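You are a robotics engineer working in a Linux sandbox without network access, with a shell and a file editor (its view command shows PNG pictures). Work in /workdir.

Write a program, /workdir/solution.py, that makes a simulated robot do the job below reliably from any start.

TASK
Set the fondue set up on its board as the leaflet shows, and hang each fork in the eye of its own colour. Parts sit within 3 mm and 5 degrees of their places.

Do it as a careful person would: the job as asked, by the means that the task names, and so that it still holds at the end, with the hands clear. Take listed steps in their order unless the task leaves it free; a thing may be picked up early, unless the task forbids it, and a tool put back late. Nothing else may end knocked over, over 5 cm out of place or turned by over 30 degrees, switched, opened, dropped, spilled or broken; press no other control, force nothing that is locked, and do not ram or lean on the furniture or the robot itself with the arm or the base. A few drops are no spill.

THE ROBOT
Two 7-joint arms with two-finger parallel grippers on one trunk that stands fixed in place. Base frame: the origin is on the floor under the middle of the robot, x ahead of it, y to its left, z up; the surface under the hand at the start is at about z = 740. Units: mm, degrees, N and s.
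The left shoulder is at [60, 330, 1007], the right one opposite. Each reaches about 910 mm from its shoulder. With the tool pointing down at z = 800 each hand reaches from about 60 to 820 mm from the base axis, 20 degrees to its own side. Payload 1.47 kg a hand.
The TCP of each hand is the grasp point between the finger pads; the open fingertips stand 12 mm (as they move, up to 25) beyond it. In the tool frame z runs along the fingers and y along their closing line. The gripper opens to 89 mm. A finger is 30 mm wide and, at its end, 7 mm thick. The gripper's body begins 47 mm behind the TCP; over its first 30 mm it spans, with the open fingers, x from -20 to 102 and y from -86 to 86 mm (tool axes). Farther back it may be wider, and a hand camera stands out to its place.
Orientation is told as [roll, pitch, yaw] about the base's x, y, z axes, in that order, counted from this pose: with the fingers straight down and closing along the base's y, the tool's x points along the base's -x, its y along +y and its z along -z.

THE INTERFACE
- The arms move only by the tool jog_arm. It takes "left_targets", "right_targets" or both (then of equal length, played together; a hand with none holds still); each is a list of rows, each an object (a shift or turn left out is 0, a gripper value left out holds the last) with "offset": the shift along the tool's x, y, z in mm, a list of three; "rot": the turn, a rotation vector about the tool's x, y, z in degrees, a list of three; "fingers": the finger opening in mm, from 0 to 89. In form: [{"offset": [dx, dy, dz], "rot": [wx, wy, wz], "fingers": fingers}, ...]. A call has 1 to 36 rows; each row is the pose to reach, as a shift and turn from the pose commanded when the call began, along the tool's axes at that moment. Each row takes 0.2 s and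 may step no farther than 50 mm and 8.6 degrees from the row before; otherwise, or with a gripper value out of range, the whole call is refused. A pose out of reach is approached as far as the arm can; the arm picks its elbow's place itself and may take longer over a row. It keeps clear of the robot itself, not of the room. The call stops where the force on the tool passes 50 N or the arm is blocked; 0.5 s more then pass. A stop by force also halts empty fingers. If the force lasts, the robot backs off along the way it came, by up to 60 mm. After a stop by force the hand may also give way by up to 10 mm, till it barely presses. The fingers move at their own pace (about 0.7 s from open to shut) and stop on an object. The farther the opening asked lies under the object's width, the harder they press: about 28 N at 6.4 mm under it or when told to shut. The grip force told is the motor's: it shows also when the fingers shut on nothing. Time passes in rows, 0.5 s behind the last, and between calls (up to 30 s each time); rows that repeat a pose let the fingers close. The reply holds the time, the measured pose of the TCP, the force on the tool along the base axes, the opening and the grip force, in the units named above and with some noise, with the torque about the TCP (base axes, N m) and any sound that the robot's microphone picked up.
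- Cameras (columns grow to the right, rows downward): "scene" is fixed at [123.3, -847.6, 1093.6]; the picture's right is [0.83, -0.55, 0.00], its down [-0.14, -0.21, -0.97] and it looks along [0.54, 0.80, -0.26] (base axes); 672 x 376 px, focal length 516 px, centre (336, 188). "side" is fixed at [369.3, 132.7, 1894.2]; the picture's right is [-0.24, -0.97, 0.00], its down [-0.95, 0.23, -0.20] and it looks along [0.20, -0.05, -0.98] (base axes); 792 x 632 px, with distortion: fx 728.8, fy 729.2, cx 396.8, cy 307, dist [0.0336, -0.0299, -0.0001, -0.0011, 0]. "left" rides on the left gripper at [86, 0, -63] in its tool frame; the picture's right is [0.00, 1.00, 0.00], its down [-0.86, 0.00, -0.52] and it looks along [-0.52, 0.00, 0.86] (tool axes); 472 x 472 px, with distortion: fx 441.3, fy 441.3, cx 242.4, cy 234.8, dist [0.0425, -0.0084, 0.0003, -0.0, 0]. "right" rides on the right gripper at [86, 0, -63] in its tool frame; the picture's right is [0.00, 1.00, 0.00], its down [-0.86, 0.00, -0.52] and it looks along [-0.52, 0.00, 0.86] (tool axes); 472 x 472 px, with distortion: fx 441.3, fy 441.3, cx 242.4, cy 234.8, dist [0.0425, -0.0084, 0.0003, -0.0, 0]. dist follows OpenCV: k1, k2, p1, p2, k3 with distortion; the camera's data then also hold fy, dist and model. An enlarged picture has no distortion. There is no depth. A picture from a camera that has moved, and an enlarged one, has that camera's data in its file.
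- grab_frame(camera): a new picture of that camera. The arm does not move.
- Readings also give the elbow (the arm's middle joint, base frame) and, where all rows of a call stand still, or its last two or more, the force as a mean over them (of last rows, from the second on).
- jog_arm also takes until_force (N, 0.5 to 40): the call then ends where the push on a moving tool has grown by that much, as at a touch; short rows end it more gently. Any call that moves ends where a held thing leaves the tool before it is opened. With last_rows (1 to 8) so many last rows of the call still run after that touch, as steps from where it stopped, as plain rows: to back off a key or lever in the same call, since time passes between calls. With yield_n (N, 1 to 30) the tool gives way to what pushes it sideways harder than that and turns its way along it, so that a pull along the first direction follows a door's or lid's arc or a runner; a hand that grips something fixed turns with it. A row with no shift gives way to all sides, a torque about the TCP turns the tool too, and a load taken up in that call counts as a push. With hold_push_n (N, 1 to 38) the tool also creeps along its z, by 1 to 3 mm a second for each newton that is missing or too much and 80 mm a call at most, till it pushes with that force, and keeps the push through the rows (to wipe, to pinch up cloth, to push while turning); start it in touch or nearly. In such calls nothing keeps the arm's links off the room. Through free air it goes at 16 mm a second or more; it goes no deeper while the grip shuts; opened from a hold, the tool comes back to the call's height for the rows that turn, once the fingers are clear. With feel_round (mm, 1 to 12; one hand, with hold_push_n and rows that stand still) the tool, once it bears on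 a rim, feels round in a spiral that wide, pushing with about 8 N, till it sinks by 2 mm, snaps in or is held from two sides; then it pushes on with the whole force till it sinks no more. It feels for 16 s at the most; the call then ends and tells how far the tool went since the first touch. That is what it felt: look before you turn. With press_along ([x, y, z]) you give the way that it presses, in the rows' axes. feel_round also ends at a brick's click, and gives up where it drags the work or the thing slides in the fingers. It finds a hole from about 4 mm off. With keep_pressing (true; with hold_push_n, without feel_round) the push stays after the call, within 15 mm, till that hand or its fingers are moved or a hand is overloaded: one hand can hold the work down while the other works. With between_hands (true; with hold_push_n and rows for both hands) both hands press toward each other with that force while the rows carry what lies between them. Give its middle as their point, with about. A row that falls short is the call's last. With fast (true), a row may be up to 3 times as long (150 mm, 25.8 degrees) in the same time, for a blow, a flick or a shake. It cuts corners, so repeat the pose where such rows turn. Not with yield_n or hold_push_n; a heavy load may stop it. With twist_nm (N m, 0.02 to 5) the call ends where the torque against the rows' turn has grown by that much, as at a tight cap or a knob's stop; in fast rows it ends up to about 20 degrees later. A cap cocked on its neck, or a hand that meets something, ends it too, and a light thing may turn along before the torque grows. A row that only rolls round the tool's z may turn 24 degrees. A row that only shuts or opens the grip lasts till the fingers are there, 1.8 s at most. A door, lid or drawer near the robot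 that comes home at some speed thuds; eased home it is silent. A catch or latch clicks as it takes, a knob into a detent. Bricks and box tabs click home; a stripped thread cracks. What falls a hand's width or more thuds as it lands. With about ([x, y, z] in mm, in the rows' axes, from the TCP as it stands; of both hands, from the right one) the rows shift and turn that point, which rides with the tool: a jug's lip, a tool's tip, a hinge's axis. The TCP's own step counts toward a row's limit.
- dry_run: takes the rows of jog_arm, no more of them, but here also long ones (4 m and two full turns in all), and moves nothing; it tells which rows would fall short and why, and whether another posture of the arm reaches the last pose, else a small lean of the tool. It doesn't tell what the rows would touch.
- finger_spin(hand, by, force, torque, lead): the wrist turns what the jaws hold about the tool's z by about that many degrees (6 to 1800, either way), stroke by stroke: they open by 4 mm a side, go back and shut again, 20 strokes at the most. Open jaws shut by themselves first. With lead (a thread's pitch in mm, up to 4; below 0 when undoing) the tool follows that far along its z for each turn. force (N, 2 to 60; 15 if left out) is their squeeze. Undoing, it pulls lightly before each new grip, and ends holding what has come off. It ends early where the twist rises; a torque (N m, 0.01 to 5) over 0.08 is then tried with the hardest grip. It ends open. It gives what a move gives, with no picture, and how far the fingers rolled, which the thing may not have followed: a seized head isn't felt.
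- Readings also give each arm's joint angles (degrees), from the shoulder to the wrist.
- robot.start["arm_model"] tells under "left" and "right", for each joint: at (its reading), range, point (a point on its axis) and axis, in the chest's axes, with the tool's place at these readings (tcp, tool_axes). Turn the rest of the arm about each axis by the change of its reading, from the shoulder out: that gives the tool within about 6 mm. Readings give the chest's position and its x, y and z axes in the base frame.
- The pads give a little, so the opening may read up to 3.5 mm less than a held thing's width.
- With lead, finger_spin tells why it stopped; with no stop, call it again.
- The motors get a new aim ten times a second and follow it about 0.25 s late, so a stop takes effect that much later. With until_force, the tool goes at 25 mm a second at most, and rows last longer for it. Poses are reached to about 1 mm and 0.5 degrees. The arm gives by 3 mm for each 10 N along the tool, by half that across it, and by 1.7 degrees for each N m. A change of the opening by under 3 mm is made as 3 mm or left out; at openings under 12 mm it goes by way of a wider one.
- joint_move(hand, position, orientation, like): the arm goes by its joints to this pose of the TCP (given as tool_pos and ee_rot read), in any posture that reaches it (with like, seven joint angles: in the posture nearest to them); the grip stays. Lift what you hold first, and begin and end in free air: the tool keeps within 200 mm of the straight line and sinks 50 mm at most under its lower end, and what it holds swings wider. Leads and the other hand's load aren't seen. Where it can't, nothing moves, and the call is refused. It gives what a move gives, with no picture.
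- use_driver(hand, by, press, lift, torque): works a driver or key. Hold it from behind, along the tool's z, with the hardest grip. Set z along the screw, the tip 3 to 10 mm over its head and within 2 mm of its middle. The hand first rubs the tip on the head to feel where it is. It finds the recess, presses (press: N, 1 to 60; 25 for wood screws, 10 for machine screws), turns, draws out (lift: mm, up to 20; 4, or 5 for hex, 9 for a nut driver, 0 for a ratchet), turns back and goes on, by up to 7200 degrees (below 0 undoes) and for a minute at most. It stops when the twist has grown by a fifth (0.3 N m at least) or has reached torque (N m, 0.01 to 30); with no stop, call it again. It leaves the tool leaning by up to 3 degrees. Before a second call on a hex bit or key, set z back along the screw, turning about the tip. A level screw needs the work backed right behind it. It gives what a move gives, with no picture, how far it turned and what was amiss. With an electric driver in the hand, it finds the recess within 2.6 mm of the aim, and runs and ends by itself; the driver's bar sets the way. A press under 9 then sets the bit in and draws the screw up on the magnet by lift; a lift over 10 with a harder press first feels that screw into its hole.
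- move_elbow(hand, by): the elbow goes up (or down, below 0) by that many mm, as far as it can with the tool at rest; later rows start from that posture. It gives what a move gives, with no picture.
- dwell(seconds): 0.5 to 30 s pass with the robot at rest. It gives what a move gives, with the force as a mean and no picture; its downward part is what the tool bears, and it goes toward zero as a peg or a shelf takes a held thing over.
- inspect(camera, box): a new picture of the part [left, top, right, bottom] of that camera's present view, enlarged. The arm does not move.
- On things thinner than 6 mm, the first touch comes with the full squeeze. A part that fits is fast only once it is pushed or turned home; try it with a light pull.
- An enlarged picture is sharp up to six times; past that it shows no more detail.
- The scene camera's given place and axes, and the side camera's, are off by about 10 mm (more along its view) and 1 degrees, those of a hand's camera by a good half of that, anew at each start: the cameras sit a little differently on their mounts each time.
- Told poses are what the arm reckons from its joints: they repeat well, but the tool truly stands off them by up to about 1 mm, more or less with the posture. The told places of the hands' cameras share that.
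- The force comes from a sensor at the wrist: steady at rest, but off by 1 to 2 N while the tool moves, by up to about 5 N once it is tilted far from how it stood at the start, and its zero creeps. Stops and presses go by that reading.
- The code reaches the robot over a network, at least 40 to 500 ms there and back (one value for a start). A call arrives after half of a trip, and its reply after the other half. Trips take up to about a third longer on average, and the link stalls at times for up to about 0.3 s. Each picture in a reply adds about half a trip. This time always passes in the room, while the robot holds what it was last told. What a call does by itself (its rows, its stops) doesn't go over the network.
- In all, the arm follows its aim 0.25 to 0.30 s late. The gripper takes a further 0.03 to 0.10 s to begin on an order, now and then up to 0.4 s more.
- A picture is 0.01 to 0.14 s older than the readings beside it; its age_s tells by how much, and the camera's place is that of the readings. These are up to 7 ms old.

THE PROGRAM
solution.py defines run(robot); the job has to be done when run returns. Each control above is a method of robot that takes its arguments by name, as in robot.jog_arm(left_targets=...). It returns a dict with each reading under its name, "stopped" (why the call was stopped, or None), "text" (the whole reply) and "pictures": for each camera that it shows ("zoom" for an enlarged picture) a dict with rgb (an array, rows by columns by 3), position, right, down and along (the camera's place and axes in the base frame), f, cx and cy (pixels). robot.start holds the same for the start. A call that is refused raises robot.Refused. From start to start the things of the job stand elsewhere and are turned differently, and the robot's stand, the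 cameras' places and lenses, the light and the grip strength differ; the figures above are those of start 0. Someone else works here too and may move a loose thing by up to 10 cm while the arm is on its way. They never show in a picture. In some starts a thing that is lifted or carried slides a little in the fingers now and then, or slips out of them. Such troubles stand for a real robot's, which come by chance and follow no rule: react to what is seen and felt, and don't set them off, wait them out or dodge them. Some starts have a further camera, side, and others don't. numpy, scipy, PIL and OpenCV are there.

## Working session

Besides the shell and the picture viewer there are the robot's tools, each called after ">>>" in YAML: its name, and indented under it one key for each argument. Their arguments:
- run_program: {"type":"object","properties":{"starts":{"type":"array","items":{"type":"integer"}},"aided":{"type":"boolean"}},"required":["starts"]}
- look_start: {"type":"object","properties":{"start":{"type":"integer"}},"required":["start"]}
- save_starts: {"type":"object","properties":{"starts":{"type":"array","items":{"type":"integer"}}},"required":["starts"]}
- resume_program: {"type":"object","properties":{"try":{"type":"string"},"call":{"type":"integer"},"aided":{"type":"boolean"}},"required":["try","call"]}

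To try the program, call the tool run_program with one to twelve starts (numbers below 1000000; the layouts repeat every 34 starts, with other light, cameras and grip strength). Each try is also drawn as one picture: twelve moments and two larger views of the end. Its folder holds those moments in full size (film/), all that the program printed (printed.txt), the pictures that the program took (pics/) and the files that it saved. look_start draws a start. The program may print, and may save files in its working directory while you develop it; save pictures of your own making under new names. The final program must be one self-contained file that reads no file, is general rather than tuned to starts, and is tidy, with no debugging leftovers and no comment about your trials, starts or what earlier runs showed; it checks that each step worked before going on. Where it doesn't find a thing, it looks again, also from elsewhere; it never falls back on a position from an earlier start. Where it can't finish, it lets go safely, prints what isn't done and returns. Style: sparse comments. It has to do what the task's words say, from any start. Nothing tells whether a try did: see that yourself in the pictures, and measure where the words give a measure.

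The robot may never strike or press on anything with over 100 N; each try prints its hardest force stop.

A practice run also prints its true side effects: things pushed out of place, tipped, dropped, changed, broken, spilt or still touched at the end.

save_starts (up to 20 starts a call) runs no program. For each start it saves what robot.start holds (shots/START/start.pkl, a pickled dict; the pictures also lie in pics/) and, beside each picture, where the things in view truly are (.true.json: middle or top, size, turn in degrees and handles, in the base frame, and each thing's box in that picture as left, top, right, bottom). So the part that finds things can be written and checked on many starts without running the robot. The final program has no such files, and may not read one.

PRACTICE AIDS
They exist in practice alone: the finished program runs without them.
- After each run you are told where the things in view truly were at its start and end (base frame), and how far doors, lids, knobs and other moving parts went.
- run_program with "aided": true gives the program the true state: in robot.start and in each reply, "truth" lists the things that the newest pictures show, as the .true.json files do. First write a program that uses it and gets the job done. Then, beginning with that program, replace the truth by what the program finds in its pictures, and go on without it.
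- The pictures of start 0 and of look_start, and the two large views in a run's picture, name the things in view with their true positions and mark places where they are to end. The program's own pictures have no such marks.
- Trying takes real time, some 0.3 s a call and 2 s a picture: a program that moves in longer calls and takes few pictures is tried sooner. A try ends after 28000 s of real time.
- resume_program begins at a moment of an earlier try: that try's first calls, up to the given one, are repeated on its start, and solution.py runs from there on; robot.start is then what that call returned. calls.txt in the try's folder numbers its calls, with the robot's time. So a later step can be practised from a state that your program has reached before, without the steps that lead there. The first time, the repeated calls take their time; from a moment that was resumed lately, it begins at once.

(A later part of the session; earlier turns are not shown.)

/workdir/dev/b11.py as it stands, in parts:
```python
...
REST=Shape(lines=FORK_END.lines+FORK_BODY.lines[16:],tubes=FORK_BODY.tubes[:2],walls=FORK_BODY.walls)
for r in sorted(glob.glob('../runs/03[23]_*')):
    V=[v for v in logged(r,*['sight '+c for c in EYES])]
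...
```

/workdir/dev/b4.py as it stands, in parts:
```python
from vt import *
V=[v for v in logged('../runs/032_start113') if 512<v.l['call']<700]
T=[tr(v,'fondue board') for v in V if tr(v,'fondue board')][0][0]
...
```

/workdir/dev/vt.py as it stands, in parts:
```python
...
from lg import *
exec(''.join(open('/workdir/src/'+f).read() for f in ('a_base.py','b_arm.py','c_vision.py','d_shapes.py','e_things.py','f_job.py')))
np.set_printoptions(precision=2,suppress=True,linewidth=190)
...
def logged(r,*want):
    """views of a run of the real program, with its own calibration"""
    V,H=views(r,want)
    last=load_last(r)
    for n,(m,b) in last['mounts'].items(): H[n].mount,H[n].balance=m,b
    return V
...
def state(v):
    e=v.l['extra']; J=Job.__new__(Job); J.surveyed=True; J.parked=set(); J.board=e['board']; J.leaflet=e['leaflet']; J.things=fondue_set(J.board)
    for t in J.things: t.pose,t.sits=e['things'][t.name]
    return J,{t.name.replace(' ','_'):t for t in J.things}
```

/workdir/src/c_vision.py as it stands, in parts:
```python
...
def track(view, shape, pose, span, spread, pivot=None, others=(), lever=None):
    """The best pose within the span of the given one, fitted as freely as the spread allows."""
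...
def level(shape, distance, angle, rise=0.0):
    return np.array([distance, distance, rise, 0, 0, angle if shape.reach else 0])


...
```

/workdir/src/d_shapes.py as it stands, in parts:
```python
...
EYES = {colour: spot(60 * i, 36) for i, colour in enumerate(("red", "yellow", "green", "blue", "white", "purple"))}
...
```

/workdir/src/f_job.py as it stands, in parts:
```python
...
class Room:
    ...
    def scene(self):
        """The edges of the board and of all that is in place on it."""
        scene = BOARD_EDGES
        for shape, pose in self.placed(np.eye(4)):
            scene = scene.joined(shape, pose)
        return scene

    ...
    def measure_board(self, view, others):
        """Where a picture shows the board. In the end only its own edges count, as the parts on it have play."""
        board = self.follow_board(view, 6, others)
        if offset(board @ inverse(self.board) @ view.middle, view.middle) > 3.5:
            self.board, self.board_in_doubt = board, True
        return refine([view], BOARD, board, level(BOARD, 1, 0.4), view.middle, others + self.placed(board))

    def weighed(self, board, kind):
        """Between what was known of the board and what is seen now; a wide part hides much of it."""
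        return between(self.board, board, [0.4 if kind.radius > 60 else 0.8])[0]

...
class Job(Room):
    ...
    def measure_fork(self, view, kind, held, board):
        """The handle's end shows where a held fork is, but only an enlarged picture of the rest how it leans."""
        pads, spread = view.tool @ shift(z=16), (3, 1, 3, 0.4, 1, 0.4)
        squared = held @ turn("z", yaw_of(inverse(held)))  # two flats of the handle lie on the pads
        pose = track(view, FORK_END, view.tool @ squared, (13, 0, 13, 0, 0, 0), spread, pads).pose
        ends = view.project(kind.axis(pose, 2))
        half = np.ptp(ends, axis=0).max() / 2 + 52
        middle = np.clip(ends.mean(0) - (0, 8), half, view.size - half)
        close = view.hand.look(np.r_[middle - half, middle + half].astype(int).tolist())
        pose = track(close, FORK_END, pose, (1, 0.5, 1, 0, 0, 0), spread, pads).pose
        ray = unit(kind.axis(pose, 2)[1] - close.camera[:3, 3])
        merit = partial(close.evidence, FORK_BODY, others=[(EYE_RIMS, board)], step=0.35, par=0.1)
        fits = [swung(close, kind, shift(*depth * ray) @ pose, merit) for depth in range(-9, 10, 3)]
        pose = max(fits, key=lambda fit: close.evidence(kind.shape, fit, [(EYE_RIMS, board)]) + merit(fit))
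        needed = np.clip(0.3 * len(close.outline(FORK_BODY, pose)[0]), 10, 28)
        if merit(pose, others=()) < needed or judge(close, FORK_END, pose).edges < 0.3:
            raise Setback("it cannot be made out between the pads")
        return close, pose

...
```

```bash
cd /workdir/dev; cat > b12.py <<'E'
import sys,glob
t=open('vt.py').read().replace("'/workdir/src/'","'%s/'"%sys.argv[1]); exec(t)
L=[];H=[]
for r in sorted(glob.glob('../runs/03[23]_*')):
    if '032_start113' in r: continue
    for v in logged(r,*[a+' '+c for a in('look','after') for c in EYES]):
        if v.focus>500: continue
        J,T=state(v); thing=T[v.tag.split()[1]]; looks=thing.kind.shape
        if v.tag.startswith('look'):
            if thing.pose is None: continue
            s=track(v,looks,thing.pose,level(looks,12,6),level(looks,3,2)); L.append(s.edges)
        else:
            pose=v.l['extra']['pose']; board=J.weighed(J.measure_board(v,[(looks,pose)]),thing.kind)
            s=track(v,looks,pose,level(looks,3,4),level(looks,2,2),others=[(J.scene(),board)]); H.append(s.edges)
print(sys.argv[1],'lying',len(L),np.percentile(L,[0,5,25,50]),'hung',len(H),np.percentile(H,[0,5,25,50]))
E
export OMP_NUM_THREADS=1; (python b12.py /workdir/dev/src_v8 & python b12.py /workdir/src; wait)
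```

```text
/workdir/src lying 161 [0.65 0.67 0.72 0.74] hung 87 [0.49 0.58 0.63 0.66]
/workdir/dev/src_v8 lying 161 [0.63 0.65 0.7  0.71] hung 87 [0.49 0.56 0.6  0.64]
```

```bash
cd /workdir; sed -i 's/judge(close, FORK_END, pose).edges < 0.3:/judge(close, FORK_END, pose).edges < 0.45:/' src/f_job.py; ./build.sh dev; awk 'length>120' src/*.py | wc -l
```

```text
0
```

>>> run_program:
  starts: [125,126,127,128,129,130,131,132]
  aided: true

```text
start 125: the program ran to its end; ended at 929 s after 482 calls; force stops 0; side effects: none; picture: runs/034_start125/film.png
truly, at the start (base frame, mm): fondue board middle [610.0, 50.0, 812.0], turned -90.0 degrees; stove leg middle [677.0, -178.0, 785.0], turned -69.0 degrees; stove leg middle [691.0, -215.0, 785.0], turned -69.0 degrees; stove leg middle [705.0, -253.0, 785.0], turned -69.0 degrees; burner bowl middle [451.0, 85.0, 753.0], turned -33.0 degrees; fuel tin middle [393.0, -111.0, 756.0], turned 37.0 degrees; burner cover middle [446.0, -21.0, 747.0], turned -168.0 degrees; burner snuffer middle [868.0, -295.0, 752.0], turned 108.0 degrees; stove ring middle [426.0, 297.0, 756.0], turned -81.0 degrees; fondue pot middle [586.0, 496.0, 775.0], turned -73.0 degrees; splash guard middle [595.0, 304.0, 753.0], turned -83.0 degrees; red fondue fork middle [474.0, -288.0, 761.0], turned -85.0 degrees; yellow fondue fork middle [465.0, -186.0, 761.0], turned -85.0 degrees; green fondue fork middle [480.0, -355.0, 761.0], turned -85.0 degrees; blue fondue fork middle [471.0, -254.0, 761.0], turned -85.0 degrees; white fondue fork middle [468.0, -220.0, 761.0], turned -85.0 degrees
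truly, at the end (base frame, mm): fondue board middle [610.0, 50.0, 812.0], turned -90.0 degrees; stove leg middle [672.0, 112.0, 800.0], turned -48.0 degrees; stove leg middle [579.0, 166.0, 800.0], turned -36.0 degrees; stove leg middle [579.0, 58.0, 800.0], turned -69.0 degrees; burner bowl middle [610.0, 112.0, 773.0], turned -23.0 degrees; fuel tin middle [611.0, 113.0, 780.0], turned 19.0 degrees; burner cover middle [610.0, 112.0, 793.0], turned -147.0 degrees; burner snuffer middle [611.0, 111.0, 806.0], turned 145.0 degrees; stove ring middle [620.0, 112.0, 834.0], turned -90.0 degrees; fondue pot middle [579.0, 111.0, 864.0], turned -90.0 degrees; splash guard middle [611.0, 112.0, 901.0], turned -102.0 degrees; red fondue fork middle [611.0, -86.0, 862.0], turned 99.0 degrees; yellow fondue fork middle [642.0, -68.0, 862.0], turned 129.0 degrees; green fondue fork middle [642.0, -32.0, 862.0], turned 132.0 degrees; blue fondue fork middle [610.0, -14.0, 862.0], turned 105.0 degrees; white fondue fork middle [579.0, -31.0, 862.0], turned 120.0 degrees
[89]    [stopped] left the tool moved [12.  6. 48.] gap 1.2
[90]   SETBACK look fuel_tin in transfer: slip 
[105]   found fuel tin loose rel [ 217.  -210.6  -24. ] lean 0.0 yaw 90.2 err[ 0.   0.5 -0. ] 
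The fondue set is up.
rss 492 time 928

start 126: the program ran to its end; ended at 764 s after 418 calls; force stops 0; side effects: none; picture: runs/034_start126/film.png
truly, at the start (base frame, mm): fondue board middle [590.0, -5.0, 812.0], turned -89.0 degrees; stove leg middle [705.0, -243.0, 785.0], turned -84.0 degrees; stove leg middle [709.0, -283.0, 785.0], turned -84.0 degrees; stove leg middle [713.0, -323.0, 785.0], turned -84.0 degrees; burner bowl middle [413.0, 81.0, 753.0], turned 56.0 degrees; fuel tin middle [408.0, -65.0, 756.0], turned 85.0 degrees; burner cover middle [404.0, -174.0, 747.0], turned 38.0 degrees; burner snuffer middle [777.0, -478.0, 752.0], turned 157.0 degrees; stove ring middle [420.0, 231.0, 756.0], turned -93.0 degrees; fondue pot middle [618.0, 493.0, 775.0], turned -131.0 degrees; splash guard middle [642.0, 249.0, 753.0], turned -84.0 degrees; red fondue fork middle [554.0, -346.0, 761.0], turned -99.0 degrees; yellow fondue fork middle [569.0, -246.0, 761.0], turned -99.0 degrees; green fondue fork middle [543.0, -414.0, 761.0], turned -99.0 degrees; blue fondue fork middle [559.0, -313.0, 761.0], turned -99.0 degrees; white fondue fork middle [564.0, -279.0, 761.0], turned -99.0 degrees
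truly, at the end (base frame, mm): fondue board middle [590.0, -5.0, 812.0], turned -89.0 degrees; stove leg middle [559.0, 3.0, 800.0], turned -28.0 degrees; stove leg middle [557.0, 111.0, 800.0], turned -46.0 degrees; stove leg middle [651.0, 59.0, 800.0], turned -52.0 degrees; burner bowl middle [589.0, 57.0, 773.0], turned 63.0 degrees; fuel tin middle [589.0, 58.0, 780.0], turned 106.0 degrees; burner cover middle [589.0, 57.0, 793.0], turned 67.0 degrees; burner snuffer middle [589.0, 58.0, 806.0], turned -125.0 degrees; stove ring middle [599.0, 58.0, 834.0], turned -89.0 degrees; fondue pot middle [557.0, 56.0, 864.0], turned -88.0 degrees; splash guard middle [589.0, 57.0, 901.0], turned -133.0 degrees; red fondue fork middle [592.0, -140.0, 862.0], turned 110.0 degrees; yellow fondue fork middle [623.0, -122.0, 862.0], turned 125.0 degrees; green fondue fork middle [621.0, -87.0, 862.0], turned 99.0 degrees; blue fondue fork middle [591.0, -69.0, 862.0], turned 132.0 degrees; white fondue fork middle [560.0, -87.0, 862.0], turned 116.0 degrees
The fondue set is up.
rss 492 time 764

start 127: the program ran to its end; ended at 866 s after 457 calls; force stops 0; side effects: none; picture: runs/034_start127/film.png
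truly, at the start (base frame, mm): fondue board middle [560.0, 0.0, 812.0], turned -90.0 degrees; stove leg middle [634.0, -245.0, 785.0], turned -100.0 degrees; stove leg middle [628.0, -284.0, 785.0], turned -100.0 degrees; stove leg middle [621.0, -324.0, 785.0], turned -100.0 degrees; burner bowl middle [354.0, 17.0, 753.0], turned -11.0 degrees; fuel tin middle [346.0, 127.0, 756.0], turned -89.0 degrees; burner cover middle [418.0, -159.0, 747.0], turned -89.0 degrees; burner snuffer middle [717.0, -391.0, 752.0], turned -59.0 degrees; stove ring middle [430.0, 244.0, 756.0], turned -94.0 degrees; fondue pot middle [521.0, 472.0, 775.0], turned -84.0 degrees; splash guard middle [615.0, 294.0, 753.0], turned -71.0 degrees; red fondue fork middle [463.0, -331.0, 761.0], turned -83.0 degrees; yellow fondue fork middle [451.0, -230.0, 761.0], turned -83.0 degrees; green fondue fork middle [472.0, -399.0, 761.0], turned -83.0 degrees; blue fondue fork middle [459.0, -297.0, 761.0], turned -83.0 degrees; white fondue fork middle [455.0, -264.0, 761.0], turned -83.0 degrees
truly, at the end (base frame, mm): fondue board middle [560.0, 0.0, 812.0], turned -90.0 degrees; stove leg middle [529.0, 8.0, 800.0], turned -133.0 degrees; stove leg middle [529.0, 116.0, 800.0], turned -61.0 degrees; stove leg middle [622.0, 62.0, 800.0], turned -65.0 degrees; burner bowl middle [560.0, 62.0, 773.0], turned 8.0 degrees; fuel tin middle [560.0, 61.0, 780.0], turned -82.0 degrees; burner cover middle [561.0, 62.0, 793.0], turned -123.0 degrees; burner snuffer middle [560.0, 62.0, 806.0], turned -15.0 degrees; stove ring middle [570.0, 62.0, 834.0], turned -90.0 degrees; fondue pot middle [529.0, 61.0, 864.0], turned -90.0 degrees; splash guard middle [561.0, 62.0, 901.0], turned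 -95.0 degrees; red fondue fork middle [560.0, -136.0, 862.0], turned 126.0 degrees; yellow fondue fork middle [591.0, -118.0, 862.0], turned 97.0 degrees; green fondue fork middle [591.0, -82.0, 862.0], turned 130.0 degrees; blue fondue fork middle [560.0, -63.0, 862.0], turned 133.0 degrees; white fondue fork middle [530.0, -82.0, 862.0], turned 103.0 degrees
The fondue set is up.
rss 503 time 866

start 128: the program ran to its end; ended at 750 s after 419 calls; force stops 0; side effects: none; picture: runs/034_start128/film.png
truly, at the start (base frame, mm): fondue board middle [660.0, 0.0, 812.0], turned -90.0 degrees; stove leg middle [738.0, -231.0, 785.0], turned -87.0 degrees; stove leg middle [739.0, -271.0, 785.0], turned -87.0 degrees; stove leg middle [741.0, -311.0, 785.0], turned -87.0 degrees; burner bowl middle [484.0, -44.0, 753.0], turned 174.0 degrees; fuel tin middle [467.0, 65.0, 756.0], turned 106.0 degrees; burner cover middle [455.0, -161.0, 747.0], turned -80.0 degrees; burner snuffer middle [862.0, -267.0, 752.0], turned 128.0 degrees; stove ring middle [483.0, 273.0, 756.0], turned -111.0 degrees; fondue pot middle [719.0, 455.0, 775.0], turned -78.0 degrees; splash guard middle [660.0, 253.0, 753.0], turned -97.0 degrees; red fondue fork middle [569.0, -368.0, 761.0], turned -73.0 degrees; yellow fondue fork middle [540.0, -270.0, 761.0], turned -73.0 degrees; green fondue fork middle [589.0, -433.0, 761.0], turned -73.0 degrees; blue fondue fork middle [559.0, -335.0, 761.0], turned -73.0 degrees; white fondue fork middle [549.0, -302.0, 761.0], turned -73.0 degrees
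truly, at the end (base frame, mm): fondue board middle [660.0, 0.0, 812.0], turned -90.0 degrees; stove leg middle [722.0, 62.0, 800.0], turned -65.0 degrees; stove leg middle [629.0, 9.0, 800.0], turned -92.0 degrees; stove leg middle [629.0, 116.0, 800.0], turned -51.0 degrees; burner bowl middle [661.0, 62.0, 773.0], turned 132.0 degrees; fuel tin middle [660.0, 62.0, 780.0], turned 115.0 degrees; burner cover middle [661.0, 62.0, 793.0], turned -83.0 degrees; burner snuffer middle [661.0, 62.0, 806.0], turned 126.0 degrees; stove ring middle [670.0, 62.0, 834.0], turned -90.0 degrees; fondue pot middle [629.0, 61.0, 864.0], turned -90.0 degrees; splash guard middle [660.0, 62.0, 901.0], turned -114.0 degrees; red fondue fork middle [661.0, -137.0, 862.0], turned 93.0 degrees; yellow fondue fork middle [691.0, -118.0, 862.0], turned 94.0 degrees; green fondue fork middle [691.0, -82.0, 862.0], turned 96.0 degrees; blue fondue fork middle [660.0, -64.0, 862.0], turned 99.0 degrees; white fondue fork middle [630.0, -82.0, 862.0], turned 99.0 degrees
The fondue set is up.
rss 495 time 750

start 129: the program ran to its end; ended at 881 s after 456 calls; force stops 0; side effects: none; picture: runs/034_start129/film.png
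truly, at the start (base frame, mm): fondue board middle [631.0, -9.0, 812.0], turned -93.0 degrees; stove leg middle [760.0, -239.0, 785.0], turned -88.0 degrees; stove leg middle [762.0, -279.0, 785.0], turned -88.0 degrees; stove leg middle [764.0, -319.0, 785.0], turned -88.0 degrees; burner bowl middle [420.0, -3.0, 753.0], turned 117.0 degrees; fuel tin middle [466.0, 97.0, 756.0], turned -69.0 degrees; burner cover middle [452.0, -164.0, 747.0], turned 8.0 degrees; burner snuffer middle [767.0, -519.0, 752.0], turned -77.0 degrees; stove ring middle [508.0, 257.0, 756.0], turned -87.0 degrees; fondue pot middle [689.0, 466.0, 775.0], turned 149.0 degrees; splash guard middle [724.0, 258.0, 753.0], turned -93.0 degrees; red fondue fork middle [593.0, -333.0, 761.0], turned -88.0 degrees; yellow fondue fork middle [590.0, -231.0, 761.0], turned -88.0 degrees; green fondue fork middle [595.0, -401.0, 761.0], turned -88.0 degrees; blue fondue fork middle [592.0, -299.0, 761.0], turned -88.0 degrees; white fondue fork middle [591.0, -265.0, 761.0], turned -88.0 degrees
truly, at the end (base frame, mm): fondue board middle [631.0, -9.0, 812.0], turned -93.0 degrees; stove leg middle [695.0, 49.0, 800.0], turned -34.0 degrees; stove leg middle [606.0, 107.0, 800.0], turned -53.0 degrees; stove leg middle [600.0, 1.0, 800.0], turned -117.0 degrees; burner bowl middle [634.0, 52.0, 773.0], turned 135.0 degrees; fuel tin middle [634.0, 53.0, 780.0], turned -66.0 degrees; burner cover middle [635.0, 53.0, 793.0], turned -26.0 degrees; burner snuffer middle [635.0, 53.0, 806.0], turned -28.0 degrees; stove ring middle [643.0, 52.0, 834.0], turned -93.0 degrees; fondue pot middle [603.0, 53.0, 865.0], turned -93.0 degrees; splash guard middle [634.0, 53.0, 902.0], turned -113.0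 degrees; red fondue fork middle [624.0, -145.0, 862.0], turned 108.0 degrees; yellow fondue fork middle [655.0, -128.0, 862.0], turned 124.0 degrees; green fondue fork middle [658.0, -93.0, 862.0], turned 112.0 degrees; blue fondue fork middle [628.0, -73.0, 862.0], turned 115.0 degrees; white fondue fork middle [595.0, -89.0, 862.0], turned 115.0 degrees
[245]   SETBACK witness pot in witness: the other hand has no view of it 
The fondue set is up.
rss 505 time 881

start 130: the program ran to its end; ended at 772 s after 446 calls; force stops 0; side effects: none; picture: runs/034_start130/film.png
truly, at the start (base frame, mm): fondue board middle [622.0, -107.0, 812.0], turned -91.0 degrees; stove leg middle [673.0, -339.0, 785.0], turned -78.0 degrees; stove leg middle [681.0, -378.0, 785.0], turned -78.0 degrees; stove leg middle [689.0, -418.0, 785.0], turned -78.0 degrees; burner bowl middle [458.0, -80.0, 753.0], turned -121.0 degrees; fuel tin middle [357.0, -283.0, 756.0], turned -1.0 degrees; burner cover middle [412.0, -203.0, 747.0], turned -64.0 degrees; burner snuffer middle [807.0, -596.0, 752.0], turned -17.0 degrees; stove ring middle [447.0, 172.0, 756.0], turned -96.0 degrees; fondue pot middle [547.0, 403.0, 775.0], turned 92.0 degrees; splash guard middle [624.0, 188.0, 753.0], turned -95.0 degrees; red fondue fork middle [466.0, -459.0, 761.0], turned -100.0 degrees; yellow fondue fork middle [483.0, -359.0, 761.0], turned -100.0 degrees; green fondue fork middle [455.0, -526.0, 761.0], turned -100.0 degrees; blue fondue fork middle [472.0, -426.0, 761.0], turned -100.0 degrees; white fondue fork middle [478.0, -392.0, 761.0], turned -100.0 degrees
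truly, at the end (base frame, mm): fondue board middle [622.0, -107.0, 812.0], turned -91.0 degrees; stove leg middle [591.0, -97.0, 800.0], turned -84.0 degrees; stove leg middle [593.0, 10.0, 800.0], turned -42.0 degrees; stove leg middle [685.0, -46.0, 800.0], turned -46.0 degrees; burner bowl middle [624.0, -45.0, 773.0], turned -169.0 degrees; fuel tin middle [624.0, -46.0, 780.0], turned 29.0 degrees; burner cover middle [623.0, -45.0, 793.0], turned -101.0 degrees; burner snuffer middle [623.0, -44.0, 806.0], turned 59.0 degrees; stove ring middle [633.0, -44.0, 834.0], turned -92.0 degrees; fondue pot middle [591.0, -43.0, 865.0], turned -91.0 degrees; splash guard middle [623.0, -45.0, 902.0], turned -115.0 degrees; red fondue fork middle [618.0, -243.0, 862.0], turned 114.0 degrees; yellow fondue fork middle [650.0, -225.0, 862.0], turned 85.0 degrees; green fondue fork middle [652.0, -188.0, 862.0], turned 88.0 degrees; blue fondue fork middle [620.0, -170.0, 862.0], turned 121.0 degrees; white fondue fork middle [590.0, -187.0, 862.0], turned 90.0 degrees
The fondue set is up.
rss 492 time 772

start 131: the program ran to its end; ended at 811 s after 434 calls; force stops 0; side effects: none; picture: runs/034_start131/film.png
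truly, at the start (base frame, mm): fondue board middle [610.0, 100.0, 812.0], turned -90.0 degrees; stove leg middle [660.0, -161.0, 785.0], turned -80.0 degrees; stove leg middle [667.0, -201.0, 785.0], turned -80.0 degrees; stove leg middle [674.0, -240.0, 785.0], turned -80.0 degrees; burner bowl middle [476.0, 89.0, 753.0], turned 89.0 degrees; fuel tin middle [395.0, 78.0, 756.0], turned -154.0 degrees; burner cover middle [415.0, -23.0, 747.0], turned 97.0 degrees; burner snuffer middle [635.0, -372.0, 752.0], turned 175.0 degrees; stove ring middle [427.0, 260.0, 756.0], turned -92.0 degrees; fondue pot middle [582.0, 526.0, 775.0], turned -70.0 degrees; splash guard middle [630.0, 340.0, 753.0], turned -90.0 degrees; red fondue fork middle [478.0, -238.0, 761.0], turned -89.0 degrees; yellow fondue fork middle [477.0, -136.0, 761.0], turned -89.0 degrees; green fondue fork middle [478.0, -306.0, 761.0], turned -89.0 degrees; blue fondue fork middle [477.0, -204.0, 761.0], turned -89.0 degrees; white fondue fork middle [477.0, -170.0, 761.0], turned -89.0 degrees
truly, at the end (base frame, mm): fondue board middle [610.0, 100.0, 812.0], turned -90.0 degrees; stove leg middle [672.0, 163.0, 800.0], turned -56.0 degrees; stove leg middle [579.0, 109.0, 800.0], turned -112.0 degrees; stove leg middle [579.0, 216.0, 800.0], turned -41.0 degrees; burner bowl middle [610.0, 162.0, 773.0], turned 73.0 degrees; fuel tin middle [611.0, 161.0, 780.0], turned -135.0 degrees; burner cover middle [611.0, 162.0, 793.0], turned 124.0 degrees; burner snuffer middle [611.0, 163.0, 806.0], turned -140.0 degrees; stove ring middle [620.0, 162.0, 834.0], turned -90.0 degrees; fondue pot middle [580.0, 162.0, 864.0], turned -89.0 degrees; splash guard middle [610.0, 163.0, 901.0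], turned -108.0 degrees; red fondue fork middle [611.0, -36.0, 862.0], turned 71.0 degrees; yellow fondue fork middle [642.0, -18.0, 862.0], turned 89.0 degrees; green fondue fork middle [642.0, 17.0, 862.0], turned 47.0 degrees; blue fondue fork middle [611.0, 36.0, 862.0], turned 47.0 degrees; white fondue fork middle [580.0, 19.0, 862.0], turned 74.0 degrees
The fondue set is up.
rss 500 time 810

start 132: the program ran to its end; ended at 763 s after 422 calls; force stops 0; side effects: none; picture: runs/034_start132/film.png
truly, at the start (base frame, mm): fondue board middle [507.0, -5.0, 812.0], turned -90.0 degrees; stove leg middle [634.0, -241.0, 785.0], turned -87.0 degrees; stove leg middle [636.0, -281.0, 785.0], turned -87.0 degrees; stove leg middle [638.0, -321.0, 785.0], turned -87.0 degrees; burner bowl middle [504.0, 423.0, 753.0], turned -93.0 degrees; fuel tin middle [348.0, 42.0, 756.0], turned -31.0 degrees; burner cover middle [345.0, -125.0, 747.0], turned -22.0 degrees; burner snuffer middle [653.0, -395.0, 752.0], turned 76.0 degrees; stove ring middle [405.0, 265.0, 756.0], turned -91.0 degrees; fondue pot middle [760.0, 361.0, 775.0], turned 81.0 degrees; splash guard middle [560.0, 275.0, 753.0], turned -90.0 degrees; red fondue fork middle [471.0, -311.0, 761.0], turned -98.0 degrees; yellow fondue fork middle [485.0, -210.0, 761.0], turned -98.0 degrees; green fondue fork middle [462.0, -379.0, 761.0], turned -98.0 degrees; blue fondue fork middle [476.0, -278.0, 761.0], turned -98.0 degrees; white fondue fork middle [480.0, -244.0, 761.0], turned -98.0 degrees
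truly, at the end (base frame, mm): fondue board middle [507.0, -5.0, 812.0], turned -90.0 degrees; stove leg middle [476.0, 4.0, 800.0], turned -118.0 degrees; stove leg middle [476.0, 111.0, 800.0], turned -46.0 degrees; stove leg middle [569.0, 57.0, 800.0], turned -52.0 degrees; burner bowl middle [507.0, 57.0, 773.0], turned -136.0 degrees; fuel tin middle [508.0, 57.0, 780.0], turned -17.0 degrees; burner cover middle [508.0, 58.0, 793.0], turned -51.0 degrees; burner snuffer middle [507.0, 58.0, 806.0], turned 122.0 degrees; stove ring middle [517.0, 57.0, 834.0], turned -90.0 degrees; fondue pot middle [476.0, 57.0, 864.0], turned -89.0 degrees; splash guard middle [508.0, 57.0, 901.0], turned -115.0 degrees; red fondue fork middle [507.0, -139.0, 862.0], turned 113.0 degrees; yellow fondue fork middle [537.0, -122.0, 862.0], turned 129.0 degrees; green fondue fork middle [538.0, -87.0, 862.0], turned 117.0 degrees; blue fondue fork middle [506.0, -68.0, 862.0], turned 135.0 degrees; white fondue fork middle [476.0, -86.0, 862.0], turned 150.0 degrees
The fondue set is up.
rss 496 time 763
```

```bash
cd /workdir && cat build.sh && wc -l src/* && cat src/a_base* src/b_arm*
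```

```text
#!/bin/bash
cd /workdir; cat src/a_base.py src/b_arm.py src/c_vision.py src/d_shapes.py src/e_things.py src/f_job.py > solution.py
[ "$1" = dev ] && cat dev/hook.py >> solution.py
python -c "import solution"
   141 src/a_base.py
   375 src/b_arm.py
   481 src/c_vision.py
   122 src/d_shapes.py
   219 src/e_things.py
   757 src/f_job.py
  2095 total
"""Sets up the fondue set on its board and hangs each fork in the eye of its colour.

Lengths are in mm and angles in degrees. Poses are 4 x 4 matrices in the base frame.
"""
import itertools
from contextlib import suppress
from copy import copy
from dataclasses import dataclass, field, replace
from functools import cache, cached_property, partial

import cv2
import numpy as np
from scipy.optimize import least_squares
from scipy.spatial.transform import Rotation

TABLE = 740.0


class Setback(Exception):
    """A step did not work; it may be tried again."""


class OutOfReach(Setback):
    """An arm does not get where it should; it has not touched anything."""


class DeadEnd(Setback):
    """Trying again is unlikely to help."""


# ---------------------------------------------------------------- poses

def frame(position=(0, 0, 0), rotation=None):
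    pose = np.eye(4)
    pose[:3, 3] = position
    if rotation is not None:
        pose[:3, :3] = rotation
    return pose


def shift(x=0.0, y=0.0, z=0.0):
    return frame((x, y, z))


def turn(axis, angle):
    c, s = np.cos(np.radians(angle)), np.sin(np.radians(angle))
    i, j = {"x": (1, 2), "y": (2, 0), "z": (0, 1)}[axis]
    pose = np.eye(4)
    pose[i, i], pose[i, j], pose[j, i], pose[j, j] = c, -s, s, c
    return pose


def nudge(sixes):
    """The pose for a shift and a rotation vector, or a stack of poses for a stack of them."""
    poses = np.tile(np.eye(4), sixes.shape[:-1] + (1, 1))
    poses[..., :3, :3] = Rotation.from_rotvec(sixes[..., 3:], degrees=True).as_matrix()
    poses[..., :3, 3] = sixes[..., :3]
    return poses


def as_six(pose):
    return np.r_[pose[:3, 3], Rotation.from_matrix(pose[:3, :3]).as_rotvec(degrees=True)]


def standing(x, y, z, yaw=0.0):
    return shift(x, y, z) @ turn("z", yaw)


def pointing(bearing, tilt):
    """Fingers down, then tilted towards the bearing; the camera is on that side."""
    return turn("z", bearing) @ turn("y", -tilt) @ turn("x", 180)


def at_height(pose, z):
    return shift(z=z - pose[2, 3]) @ pose


def inverse(pose):
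    return np.linalg.inv(pose)


def apply(pose, points):
    return np.asarray(points, float) @ np.swapaxes(pose[..., :3, :3], -1, -2) + pose[..., None, :3, 3]


def yaw_of(pose):
    return np.degrees(np.arctan2(-pose[0, 1], pose[1, 1]))


def lean_of(pose):
    return np.degrees(np.arccos(np.clip(pose[2, 2], -1, 1)))


def lies(pose):
    return lean_of(pose) > 40


def unrolled(pose):
    """The pose turned about its own z so that its x points as far up as it can."""
    return pose @ turn("z", np.degrees(np.arctan2(pose[2, 1], pose[2, 0])))


def turned_like(place, pose, period):
    """The place, in that one of its equal turns that is nearest to the pose."""
    swing = yaw_of(pose) - yaw_of(place)
    return place @ turn("z", swing - wrap(swing, period) if period else swing)


def wrap(angle, period=360.0):
    return (angle + period / 2) % period - period / 2


def length(vectors):
    return np.linalg.norm(vectors, axis=-1)


def unit(vectors):
    return vectors / (length(vectors)[..., None] + 1e-9)


def apart(a, b):
    six = as_six(inverse(a) @ b)
    return length(six[:3]), length(six[3:])


def offset(a, b):
    """Level distance between two poses."""
    return length(a[:2, 3] - b[:2, 3])


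def between(a, b, shares):
    """Poses on the straight way from a to b; both may be stacks of poses."""
    shares = np.asarray(shares, float)[:, None]
    spin = Rotation.from_matrix(np.swapaxes(a[..., :3, :3], -1, -2) @ b[..., :3, :3]).as_rotvec()
    spins = spin[..., None, :] * shares
    poses = np.zeros(spins.shape[:-1] + (4, 4))
    turns = Rotation.from_rotvec(spins.reshape(-1, 3)).as_matrix().reshape(spins.shape + (3,))
    poses[..., :3, :3] = a[..., None, :3, :3] @ turns
    poses[..., 3] = a[..., None, :, 3] + (b - a)[..., None, :, 3] * shares
    return poses


# ---------------------------------------------------------------- arms

FINGERS_DOWN = np.diag([-1.0, 1.0, -1.0])
AMPLE = 30.0  # a margin beyond this earns a plan nothing more
FINGER_BALLS = 12


def fingertip(opening):
    """How far the fingertips stand beyond the TCP."""
    return np.interp(opening, (0, 12, 30, 47, 60, 75, 89), (24.1, 24.8, 24.4, 23.1, 20.8, 17.1, 12.4))


def tool_balls(opening):
    """Balls (x, y, z, radius) that cover the gripper; the fingers' come first."""
    tip, half = fingertip(opening), opening / 2
    finger = ((11.5, 3.5, 4, 4), (8, 7, 21, 8), (6, 11, 42, 11))
    balls = [(i * x, j * (half + y), tip - z, r) for x, y, z, r in finger for i in (1, -1) for j in (1, -1)]
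    balls += [(0, j * (30 + 0.42 * opening), -62, 21) for j in (1, -1)]
    balls += [(0, 0, -68, 22), (0, 28, -105, 38), (0, -28, -105, 38), (-42, 0, -100, 30),
              (88, 0, -66, 22), (56, 0, -98, 16), (0, 0, -165, 48), (0, 0, -240, 52)]
    return np.array(balls)


def prism(pose, top, radius=0.0, half=(0.0, 0.0), lean=0.0):
    """An obstacle that rises from the table: a rounded rectangle, which may lean along its x."""
    return np.array([pose[0, 3], pose[1, 3], np.radians(yaw_of(pose)), *half, radius, top, lean])


def rod(a, b, radius, top):
    way = (b - a)[:2]
    return np.array([*(a + b)[:2] / 2, np.arctan2(way[1], way[0]), length(way) / 2, 0, radius, top, 0])


def grown(obstacles, wider, higher=0.0):
    return [obstacle + (0, 0, 0, 0, 0, wider, higher, 0) for obstacle in obstacles]


def room_gaps(centres, radii, obstacles):
    x, y, z = np.moveaxis(centres.astype(np.float32), -1, 0)
    gaps = np.full(x.shape, 500, np.float32)
    for cx, cy, yaw, half_x, half_y, radius, top, lean in np.float32(obstacles):
        c, s, dx, dy = np.cos(yaw), np.sin(yaw), x - cx, y - cy
        u = np.abs(c * dx + s * dy - lean * (np.minimum(z, top) - TABLE)) - half_x
        v = np.abs(c * dy - s * dx) - half_y
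        side = np.hypot(np.maximum(u, 0), np.maximum(v, 0)) - radius
        gaps = np.minimum(gaps, np.hypot(np.maximum(side, 0), np.maximum(z - top, 0)))
    return gaps - radii


def tool_gap(poses, opening, obstacles):
    """Clearance of the gripper. The fingers are meant to come near things, and so count less."""
    balls = tool_balls(opening)
    centres = apply(poses, balls[:, :3])
    gaps = room_gaps(centres, balls[:, 3], obstacles)
    body = np.minimum(gaps, centres[..., 2] - balls[:, 3] - TABLE)[..., FINGER_BALLS:]
    return np.minimum(4 * gaps[..., :FINGER_BALLS].min(-1), 1.5 * body.min(-1))


def segment_gaps(points, a, b):
    along = np.clip(((points - a) * (b - a)).sum(-1) / ((b - a) ** 2).sum(-1), 0, 1)
    return length(points - a - along[..., None] * (b - a))


class Chain:
    """The joints of one arm; every method takes a batch of postures (radians)."""

    def __init__(self, model, chest):
        self.zero = np.radians(model["at"])
        self.low, self.high = np.radians(model["range"]).T
        self.points = apply(chest, model["point"])
        self.axes = unit(np.array(model["axis"]) @ chest[:3, :3].T)
        self.tool = chest @ frame(model["tcp"], Rotation.from_matrix(np.transpose(model["tool_axes"])).as_matrix())
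        self.skews = [np.cross(np.eye(3), axis) for axis in self.axes]

    def forward(self, q):
        spin, move = np.tile(np.eye(3), (len(q), 1, 1)), np.zeros((len(q), 3))
        axes, joints = np.zeros((2, len(q), 7, 3))
        for i, skew in enumerate(self.skews):
            axes[:, i], joints[:, i] = spin @ self.axes[i], spin @ self.points[i] + move
            angle = (q[:, i] - self.zero[i])[:, None, None]
            spin = spin @ (np.eye(3) + np.sin(angle) * skew + (1 - np.cos(angle)) * (skew @ skew))
            move = joints[:, i] - spin @ self.points[i]
        poses = np.tile(np.eye(4), (len(q), 1, 1))
        poses[:, :3, :3], poses[:, :3, 3] = spin @ self.tool[:3, :3], spin @ self.tool[:3, 3] + move
        jacobians = np.concatenate([np.cross(axes, poses[:, None, :3, 3] - joints) / 1000, axes], 2)
        return poses, np.swapaxes(jacobians, 1, 2), joints

    def solve(self, q, goals, steps):
        """Least joint motion towards the goals, which is also how the arm follows rows."""
        for _ in range(steps):
            poses, jac, _ = self.forward(q)
            spins = goals[..., :3, :3] @ np.swapaxes(poses[:, :3, :3], 1, 2)
            error = np.c_[(goals[..., :3, 3] - poses[:, :3, 3]) / 1000, Rotation.from_matrix(spins).as_rotvec()]
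            back = np.swapaxes(jac, 1, 2)
            step = (back @ np.linalg.solve(jac @ back + 1e-5 * np.eye(6), error[..., None]))[..., 0]
            q = np.clip(q + step / np.maximum(1, np.abs(step).max(1, keepdims=True) / 0.5), self.low, self.high)
        return q, length(error) < 2e-3

    def limb_balls(self, joints):
        elbow, wrist = joints[:, 3:4], joints[:, 4:5]
        shares = np.array([0, 0.3, 0.55, 0.8, 1])[:, None]
        return elbow + (wrist - elbow) * shares, np.array([62, 70, 60, 45, 50.0])

    def own_gap(self, poses, joints, balls):
        """Clearance of the wrist, the gripper and its load from the rest of this arm."""
        limbs, radii = self.limb_balls(joints)
        centres = np.concatenate([apply(poses, balls[:, :3]), limbs[:, 3:]], 1)
        radii = np.r_[balls[:, 3], radii[3:]]
        shoulder = joints[:, :1]
        foot = segment_gaps(centres, shoulder - (0, 0, 300), shoulder) - radii - 68
        upper = segment_gaps(centres, shoulder, joints[:, 2:3]) - radii - 55
        fore = segment_gaps(centres, joints[:, 3:4], joints[:, 4:5]) - radii - 42
        fore = fore[:, :-2][:, balls[:, 2] > -150]
        return np.minimum(np.minimum(foot, upper).min(1), fore.min(1))

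    def margin(self, q, opening, obstacles):
        poses, jac, joints = self.forward(q)
        limits = np.degrees(np.minimum(q - self.low, self.high - q).min(1))
        ease = np.sqrt(np.abs(np.linalg.eigvalsh(jac @ np.swapaxes(jac, 1, 2))[:, 0]))
        limbs, radii = self.limb_balls(joints)
        room = room_gaps(limbs, radii, obstacles).min(1)
        above = (limbs[..., 2] - radii).min(1) - TABLE - 80
        own = self.own_gap(poses, joints, tool_balls(opening))
        return np.min([2.5 * limits, 450 * ease, room - 10, above, own], 0)


@dataclass
class Plan:
    hand: "Hand"
    choice: object
    posture: np.ndarray
    margin: float = 0.0
    score: float = 0.0


class Hand:
    """One arm with its gripper and camera."""

    def __init__(self, robot, readings, name):
        self.robot, self.readings, self.name = robot, readings, name
        self.side = 1 if name == "left" else -1
        chest = frame(readings["chest position"], np.transpose(readings["chest axes"]))
        self.chain = Chain(readings["arm_model"][name], chest)
        self.shoulder = self.chain.points[0]
        self.aim = self.pose
        self.opening = self.gap
        self.width = 0.0  # of what it is meant to hold
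        self.mount = np.eye(4)
        self.balance = np.ones(3, np.float32)
        self.other = None

    @property
    def pose(self):
        spin = Rotation.from_euler("xyz", self.readings[f"{self.name}_ee_rot"], degrees=True).as_matrix()
        return frame(self.readings[f"{self.name}_tool_pos"], spin @ FINGERS_DOWN)

    @property
    def posture(self):
        return np.radians(self.readings[f"{self.name}_joint angles"])

    @property
    def gap(self):
        return self.readings[f"{self.name}_finger_gap"]

    @property
    def busy(self):
        return self.opening == 0

    @property
    def pinches(self):
        return self.busy and self.gap > 1.5

    @property
    def holds(self):
        return self.pinches and abs(self.gap - self.width) < 4.5

    def bearing(self, pose):
        return np.degrees(np.arctan2(pose[1, 3] - self.shoulder[1], pose[0, 3] - self.shoulder[0]))

    def call(self, control, **arguments):
        try:
            reply = getattr(self.robot, control)(**arguments)
        except self.robot.Refused as refusal:
            raise Setback(f"{control} was refused: {refusal}") from None
        self.readings.update({key: value for key, value in reply.items() if key.startswith(("left_", "right_"))})
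        return reply

    def follow(self, poses, **options):
        """Runs through the poses; gives why it stopped, or None."""
        size = 36 if options else 22
        for first in range(0, len(poses), size):
            batch = poses[first:first + size]
            sixes = [as_six(inverse(self.aim) @ pose) for pose in batch]
            rows = [{"offset": six[:3].tolist(), "rot": six[3:].tolist()} for six in sixes]
            stopped = self.call("jog_arm", **{f"{self.name}_targets": rows}, **options)["stopped"]
            self.aim = batch[-1]
            if stopped:
                self.aim = self.pose
                return stopped
        return None

    def move(self, *goals, pace=40.0):
        """Straight moves through free air."""
        poses = [self.aim]
        for goal in goals:
            distance, angle = apart(poses[-1], goal)
            count = int(1.3 * max(distance / pace, angle / min(8, pace / 4))) + 1
            shares = np.arange(1, count + 1) / count
            poses += list(between(poses[-1], goal, shares - 0.045 * np.sin(2 * np.pi * shares)))
        stopped = self.follow(poses[1:] + [poses[-1]] * 2)
        distance, angle = apart(self.pose, goals[-1])
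        if stopped:
            raise Setback(stopped)
        if distance > 6 or angle > 3:
            self.aim = self.pose
            raise OutOfReach(f"the {self.name} hand fell short by {distance:.0f} mm and {angle:.0f} degrees")
        self.aim = between(self.aim, self.pose, [0.3])[0]

    def feel(self, goal, force, pace=2.0):
        """A slow straight move that ends at a touch; tells whether it touched."""
        distance, angle = apart(self.aim, goal)
        count = int(max(distance / pace, angle / 2)) + 1
        poses = list(between(self.aim, goal, np.arange(1, count + 1) / count))
        return self.follow(poses + [goal] * 2, until_force=force) is not None

    def look(self, box=None):
        if box is None:
            return View(self.call("grab_frame", camera=self.name)["pictures"][self.name], self)
        return View(self.call("inspect", camera=self.name, box=box)["pictures"]["zoom"], self)

    def fingers(self, opening):
        self.opening = float(np.clip(opening, 0, 89))
        self.call("jog_arm", **{f"{self.name}_targets": [{"fingers": self.opening}]})

    def seeds(self, goals):
        """Postures from which to search for each goal: the elbow swung both ways, the wrist both ways."""
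        bearings = np.arctan2(goals[:, 1, 3] - self.shoulder[1], goals[:, 0, 3] - self.shoulder[0])
        rolls = bearings - np.arctan2(goals[:, 1, 0], goals[:, 0, 0])
        shapes = [(-0.9 * swing, -0.2, swing, 1.9, flip, 1.1 if flip == 0 else -0.8, flip)
                  for swing in (0, 0.6, -0.6, 1.3, -1.3) for flip in (0, 2.6, -2.6)]
        q = np.tile(shapes, (len(goals), 1, 1))
        q[..., 0] += bearings[:, None]
        q[..., 6] = wrap(q[..., 6] + rolls[:, None], 2 * np.pi)
        return np.concatenate([np.clip(q, self.chain.low, self.chain.high),
                               np.tile(self.posture, (len(goals), 1, 1))], 1)

    def rate(self, paths, opening, obstacles):
        """For each path of poses: the best posture to begin with, and the least margin along it."""
        seeds = self.seeds(paths[:, 0])
        owner = np.repeat(np.arange(len(paths)), seeds.shape[1])
        first, reached = self.chain.solve(seeds.reshape(-1, 7), paths[owner, 0], 16)
        q, margins = first.copy(), np.where(reached, AMPLE, -1.0)
        for step in range(paths.shape[1]):
            live = margins > 0
            if not live.any():
                break
            q[live], reached = self.chain.solve(q[live], paths[owner[live], step], 4)
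            here = np.where(reached, self.chain.margin(q[live], opening, obstacles), -1)
            margins[live] = np.minimum(margins[live], here)
        detour = length(first - self.posture) + 2 * np.abs(first[:, 2]) + np.abs(first[:, 4])
        best = (margins - 0.8 * detour).reshape(len(paths), -1).argmax(1) + np.arange(len(paths)) * seeds.shape[1]
        return first[best], margins[best], 0.8 * detour[best]

    def way_gap(self, q, load, obstacles, brink):
        poses, _, joints = self.chain.forward(q)
        balls = np.vstack([tool_balls(max(self.opening, self.gap)), load])
        limbs, radii = self.chain.limb_balls(joints)
        centres, radii = np.concatenate([apply(poses, balls[:, :3]), limbs], 1), np.r_[balls[:, 3], radii]
        room = np.minimum(room_gaps(centres, radii, obstacles), centres[..., 2] - radii - TABLE - 60)
        headroom = np.maximum(1330 - centres[..., 2], 620 - centres[..., 0]) + 60 - radii
        other = (length(centres[:, :, None] - self.other.balls()[:, :3]) - self.other.balls()[:, 3]).min(2) - radii
        over = apply(poses, load[:, :3])[..., 0].min(1, initial=1000) - brink
        return np.min([*np.min([room, headroom, other], 2), over, self.chain.own_gap(poses, joints, balls) + 20], 0)

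    def balls(self):
        poses, _, joints = self.chain.forward(self.posture[None])
        tool, (limbs, radii) = tool_balls(89)[FINGER_BALLS - 4:], self.chain.limb_balls(joints)
        return np.vstack([np.c_[apply(poses[0], tool[:, :3]), tool[:, 3]], np.c_[limbs[0], radii],
                          np.r_[self.shoulder, 80], np.r_[joints[0, :3:2].mean(0), 70]])

    def prisms(self):
        """What the other arm has to keep out of; an arm that is not busy will make way."""
        limbs = [prism(shift(x, y), z + radius, radius) for x, y, z, radius in self.balls()] if self.busy else []
        return limbs + [prism(frame(self.shoulder), self.shoulder[2] + 200, 110)]

    def way_up(self, q, *surroundings):
        """How far the tool has to rise from this posture to be in free air, and the posture there."""
        lifts = np.arange(0, 161, 20)
        goals = np.array([shift(z=lift) for lift in lifts]) @ self.chain.forward(q[None])[0]
        postures, reached = self.chain.solve(np.tile(q, (len(lifts), 1)), goals, 8)
        merits = np.minimum(self.way_gap(postures, *surroundings), 35) - lifts / 20
        best = (merits - 1000 * ~reached).argmax()
        return lifts[best], postures[best]

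    def travel(self, goal, obstacles, load=np.zeros((0, 4)), brink=0.0):
        """Goes by the joints, round the obstacles, to a posture or the free air over it; loads stay over the table."""
        lift = self.way_up(self.posture, load, obstacles, brink)[0]
        if lift:
            with suppress(OutOfReach):
                self.move(shift(z=lift) @ self.aim)
        start, goal, shares = self.posture, self.way_up(goal, load, obstacles, brink)[1], np.linspace(0, 1, 13)[:, None]
        wanted = min(40, self.way_gap(np.array([start, goal]), load, obstacles, brink).min() - 4)
        random = np.random.default_rng(0)
        routes = []
        for spread in (0, 0.25, 0.5, 0.8):
            vias = (start + goal) / 2 + spread * random.normal(size=(90 if spread else 1, 7))
            vias = np.clip(vias, self.chain.low + 0.1, self.chain.high - 0.1)[:, None]
            ways = np.concatenate([start + (vias - start) * shares, vias + (goal - vias) * shares[1:]], 1)
            gaps = self.way_gap(ways.reshape(-1, 7), load, obstacles, brink).reshape(len(ways), -1).min(1)
            lengths = length(np.diff(ways, axis=1)).sum(1)
            routes += [(min(gap, wanted), -far, way) for gap, far, way in zip(gaps, lengths, ways)]
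            gap, _, way = max(routes, key=lambda route: route[:2])
            if gap >= wanted:
                break
        if gap < min(15, wanted):
            raise OutOfReach(f"the {self.name} arm has no free way")
        self.hop(way)

    def hop(self, way):
        poses = self.chain.forward(way)[0]
        line = np.linspace(0, 1, len(way))[:, None]
        straight = np.abs(way - way[0] - (way[-1] - way[0]) * line).max() < 0.03
        bulge = segment_gaps(poses[:, :3, 3], poses[0, :3, 3], poses[-1, :3, 3] + 0.01).max()
        sag = min(poses[0, 2, 3], poses[-1, 2, 3]) - poses[:, 2, 3].min()
        if len(way) < 3 or (straight and bulge < 90 and sag < 25):
            angles = Rotation.from_matrix(poses[-1, :3, :3] @ FINGERS_DOWN).as_euler("xyz", degrees=True)
            try:
                stopped = self.call("joint_move", hand=self.name, position=poses[-1, :3, 3].tolist(),
                                    orientation=angles.tolist(), like=np.degrees(way[-1]).tolist())["stopped"]
            except Setback:
                if len(way) < 3:
                    return self.move(poses[-1])
            else:
                self.aim = self.pose if stopped else poses[-1]
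                if stopped:
                    raise Setback(stopped)
                return
        self.hop(way[:len(way) // 2 + 1])
        self.hop(way[len(way) // 2:])


def worth(margin):
    return np.minimum(margin, AMPLE) - 2 * np.maximum(0, 10 - margin)


def choose(options, steps, opening, obstacles):
    """The best plan among options (cost, hand, choice, key poses); None if none will do."""
    best = None
    for hand in dict.fromkeys(option[1] for option in options):
        own = [option for option in options if option[1] is hand]
        keys = np.array([option[3] for option in own])
        stretch = length(apply(keys, [(0, 0, -247)])[..., 0, :] - hand.shoulder).max(1)
        near = np.flatnonzero(stretch < 712)
        if not len(near):
            continue
        keys = keys[near]
        legs = [between(keys[:, i], keys[:, i + 1], np.arange(1, n + 1) / n) for i, n in enumerate(steps)]
        paths = np.concatenate([keys[:, :1]] + legs, 1)
        around = obstacles + hand.other.prisms()
        gaps = tool_gap(paths, opening, around).min(1)
        costs = np.array([own[i][0] for i in near])
        hopes = worth(gaps) + worth((716 - stretch[near]) * 1.2) - costs
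        order = [i for i in np.argsort(-hopes, kind="stable") if gaps[i] > 2]
        for first in range(0, min(len(order), 320), 40):
            batch = order[first:first + 40]
            if best and best.score + 6 >= hopes[batch[0]]:
                break
            postures, margins, detours = hand.rate(paths[batch], opening, around)
            for i, posture, margin, detour in zip(batch, postures, margins, detours):
                score = worth(gaps[i]) + worth(margin) - costs[i] - detour
                if margin > 2 and (best is None or score > best.score):
                    best = Plan(hand, own[near[i]][2], posture, min(margin, gaps[i]), score)
    return best
```

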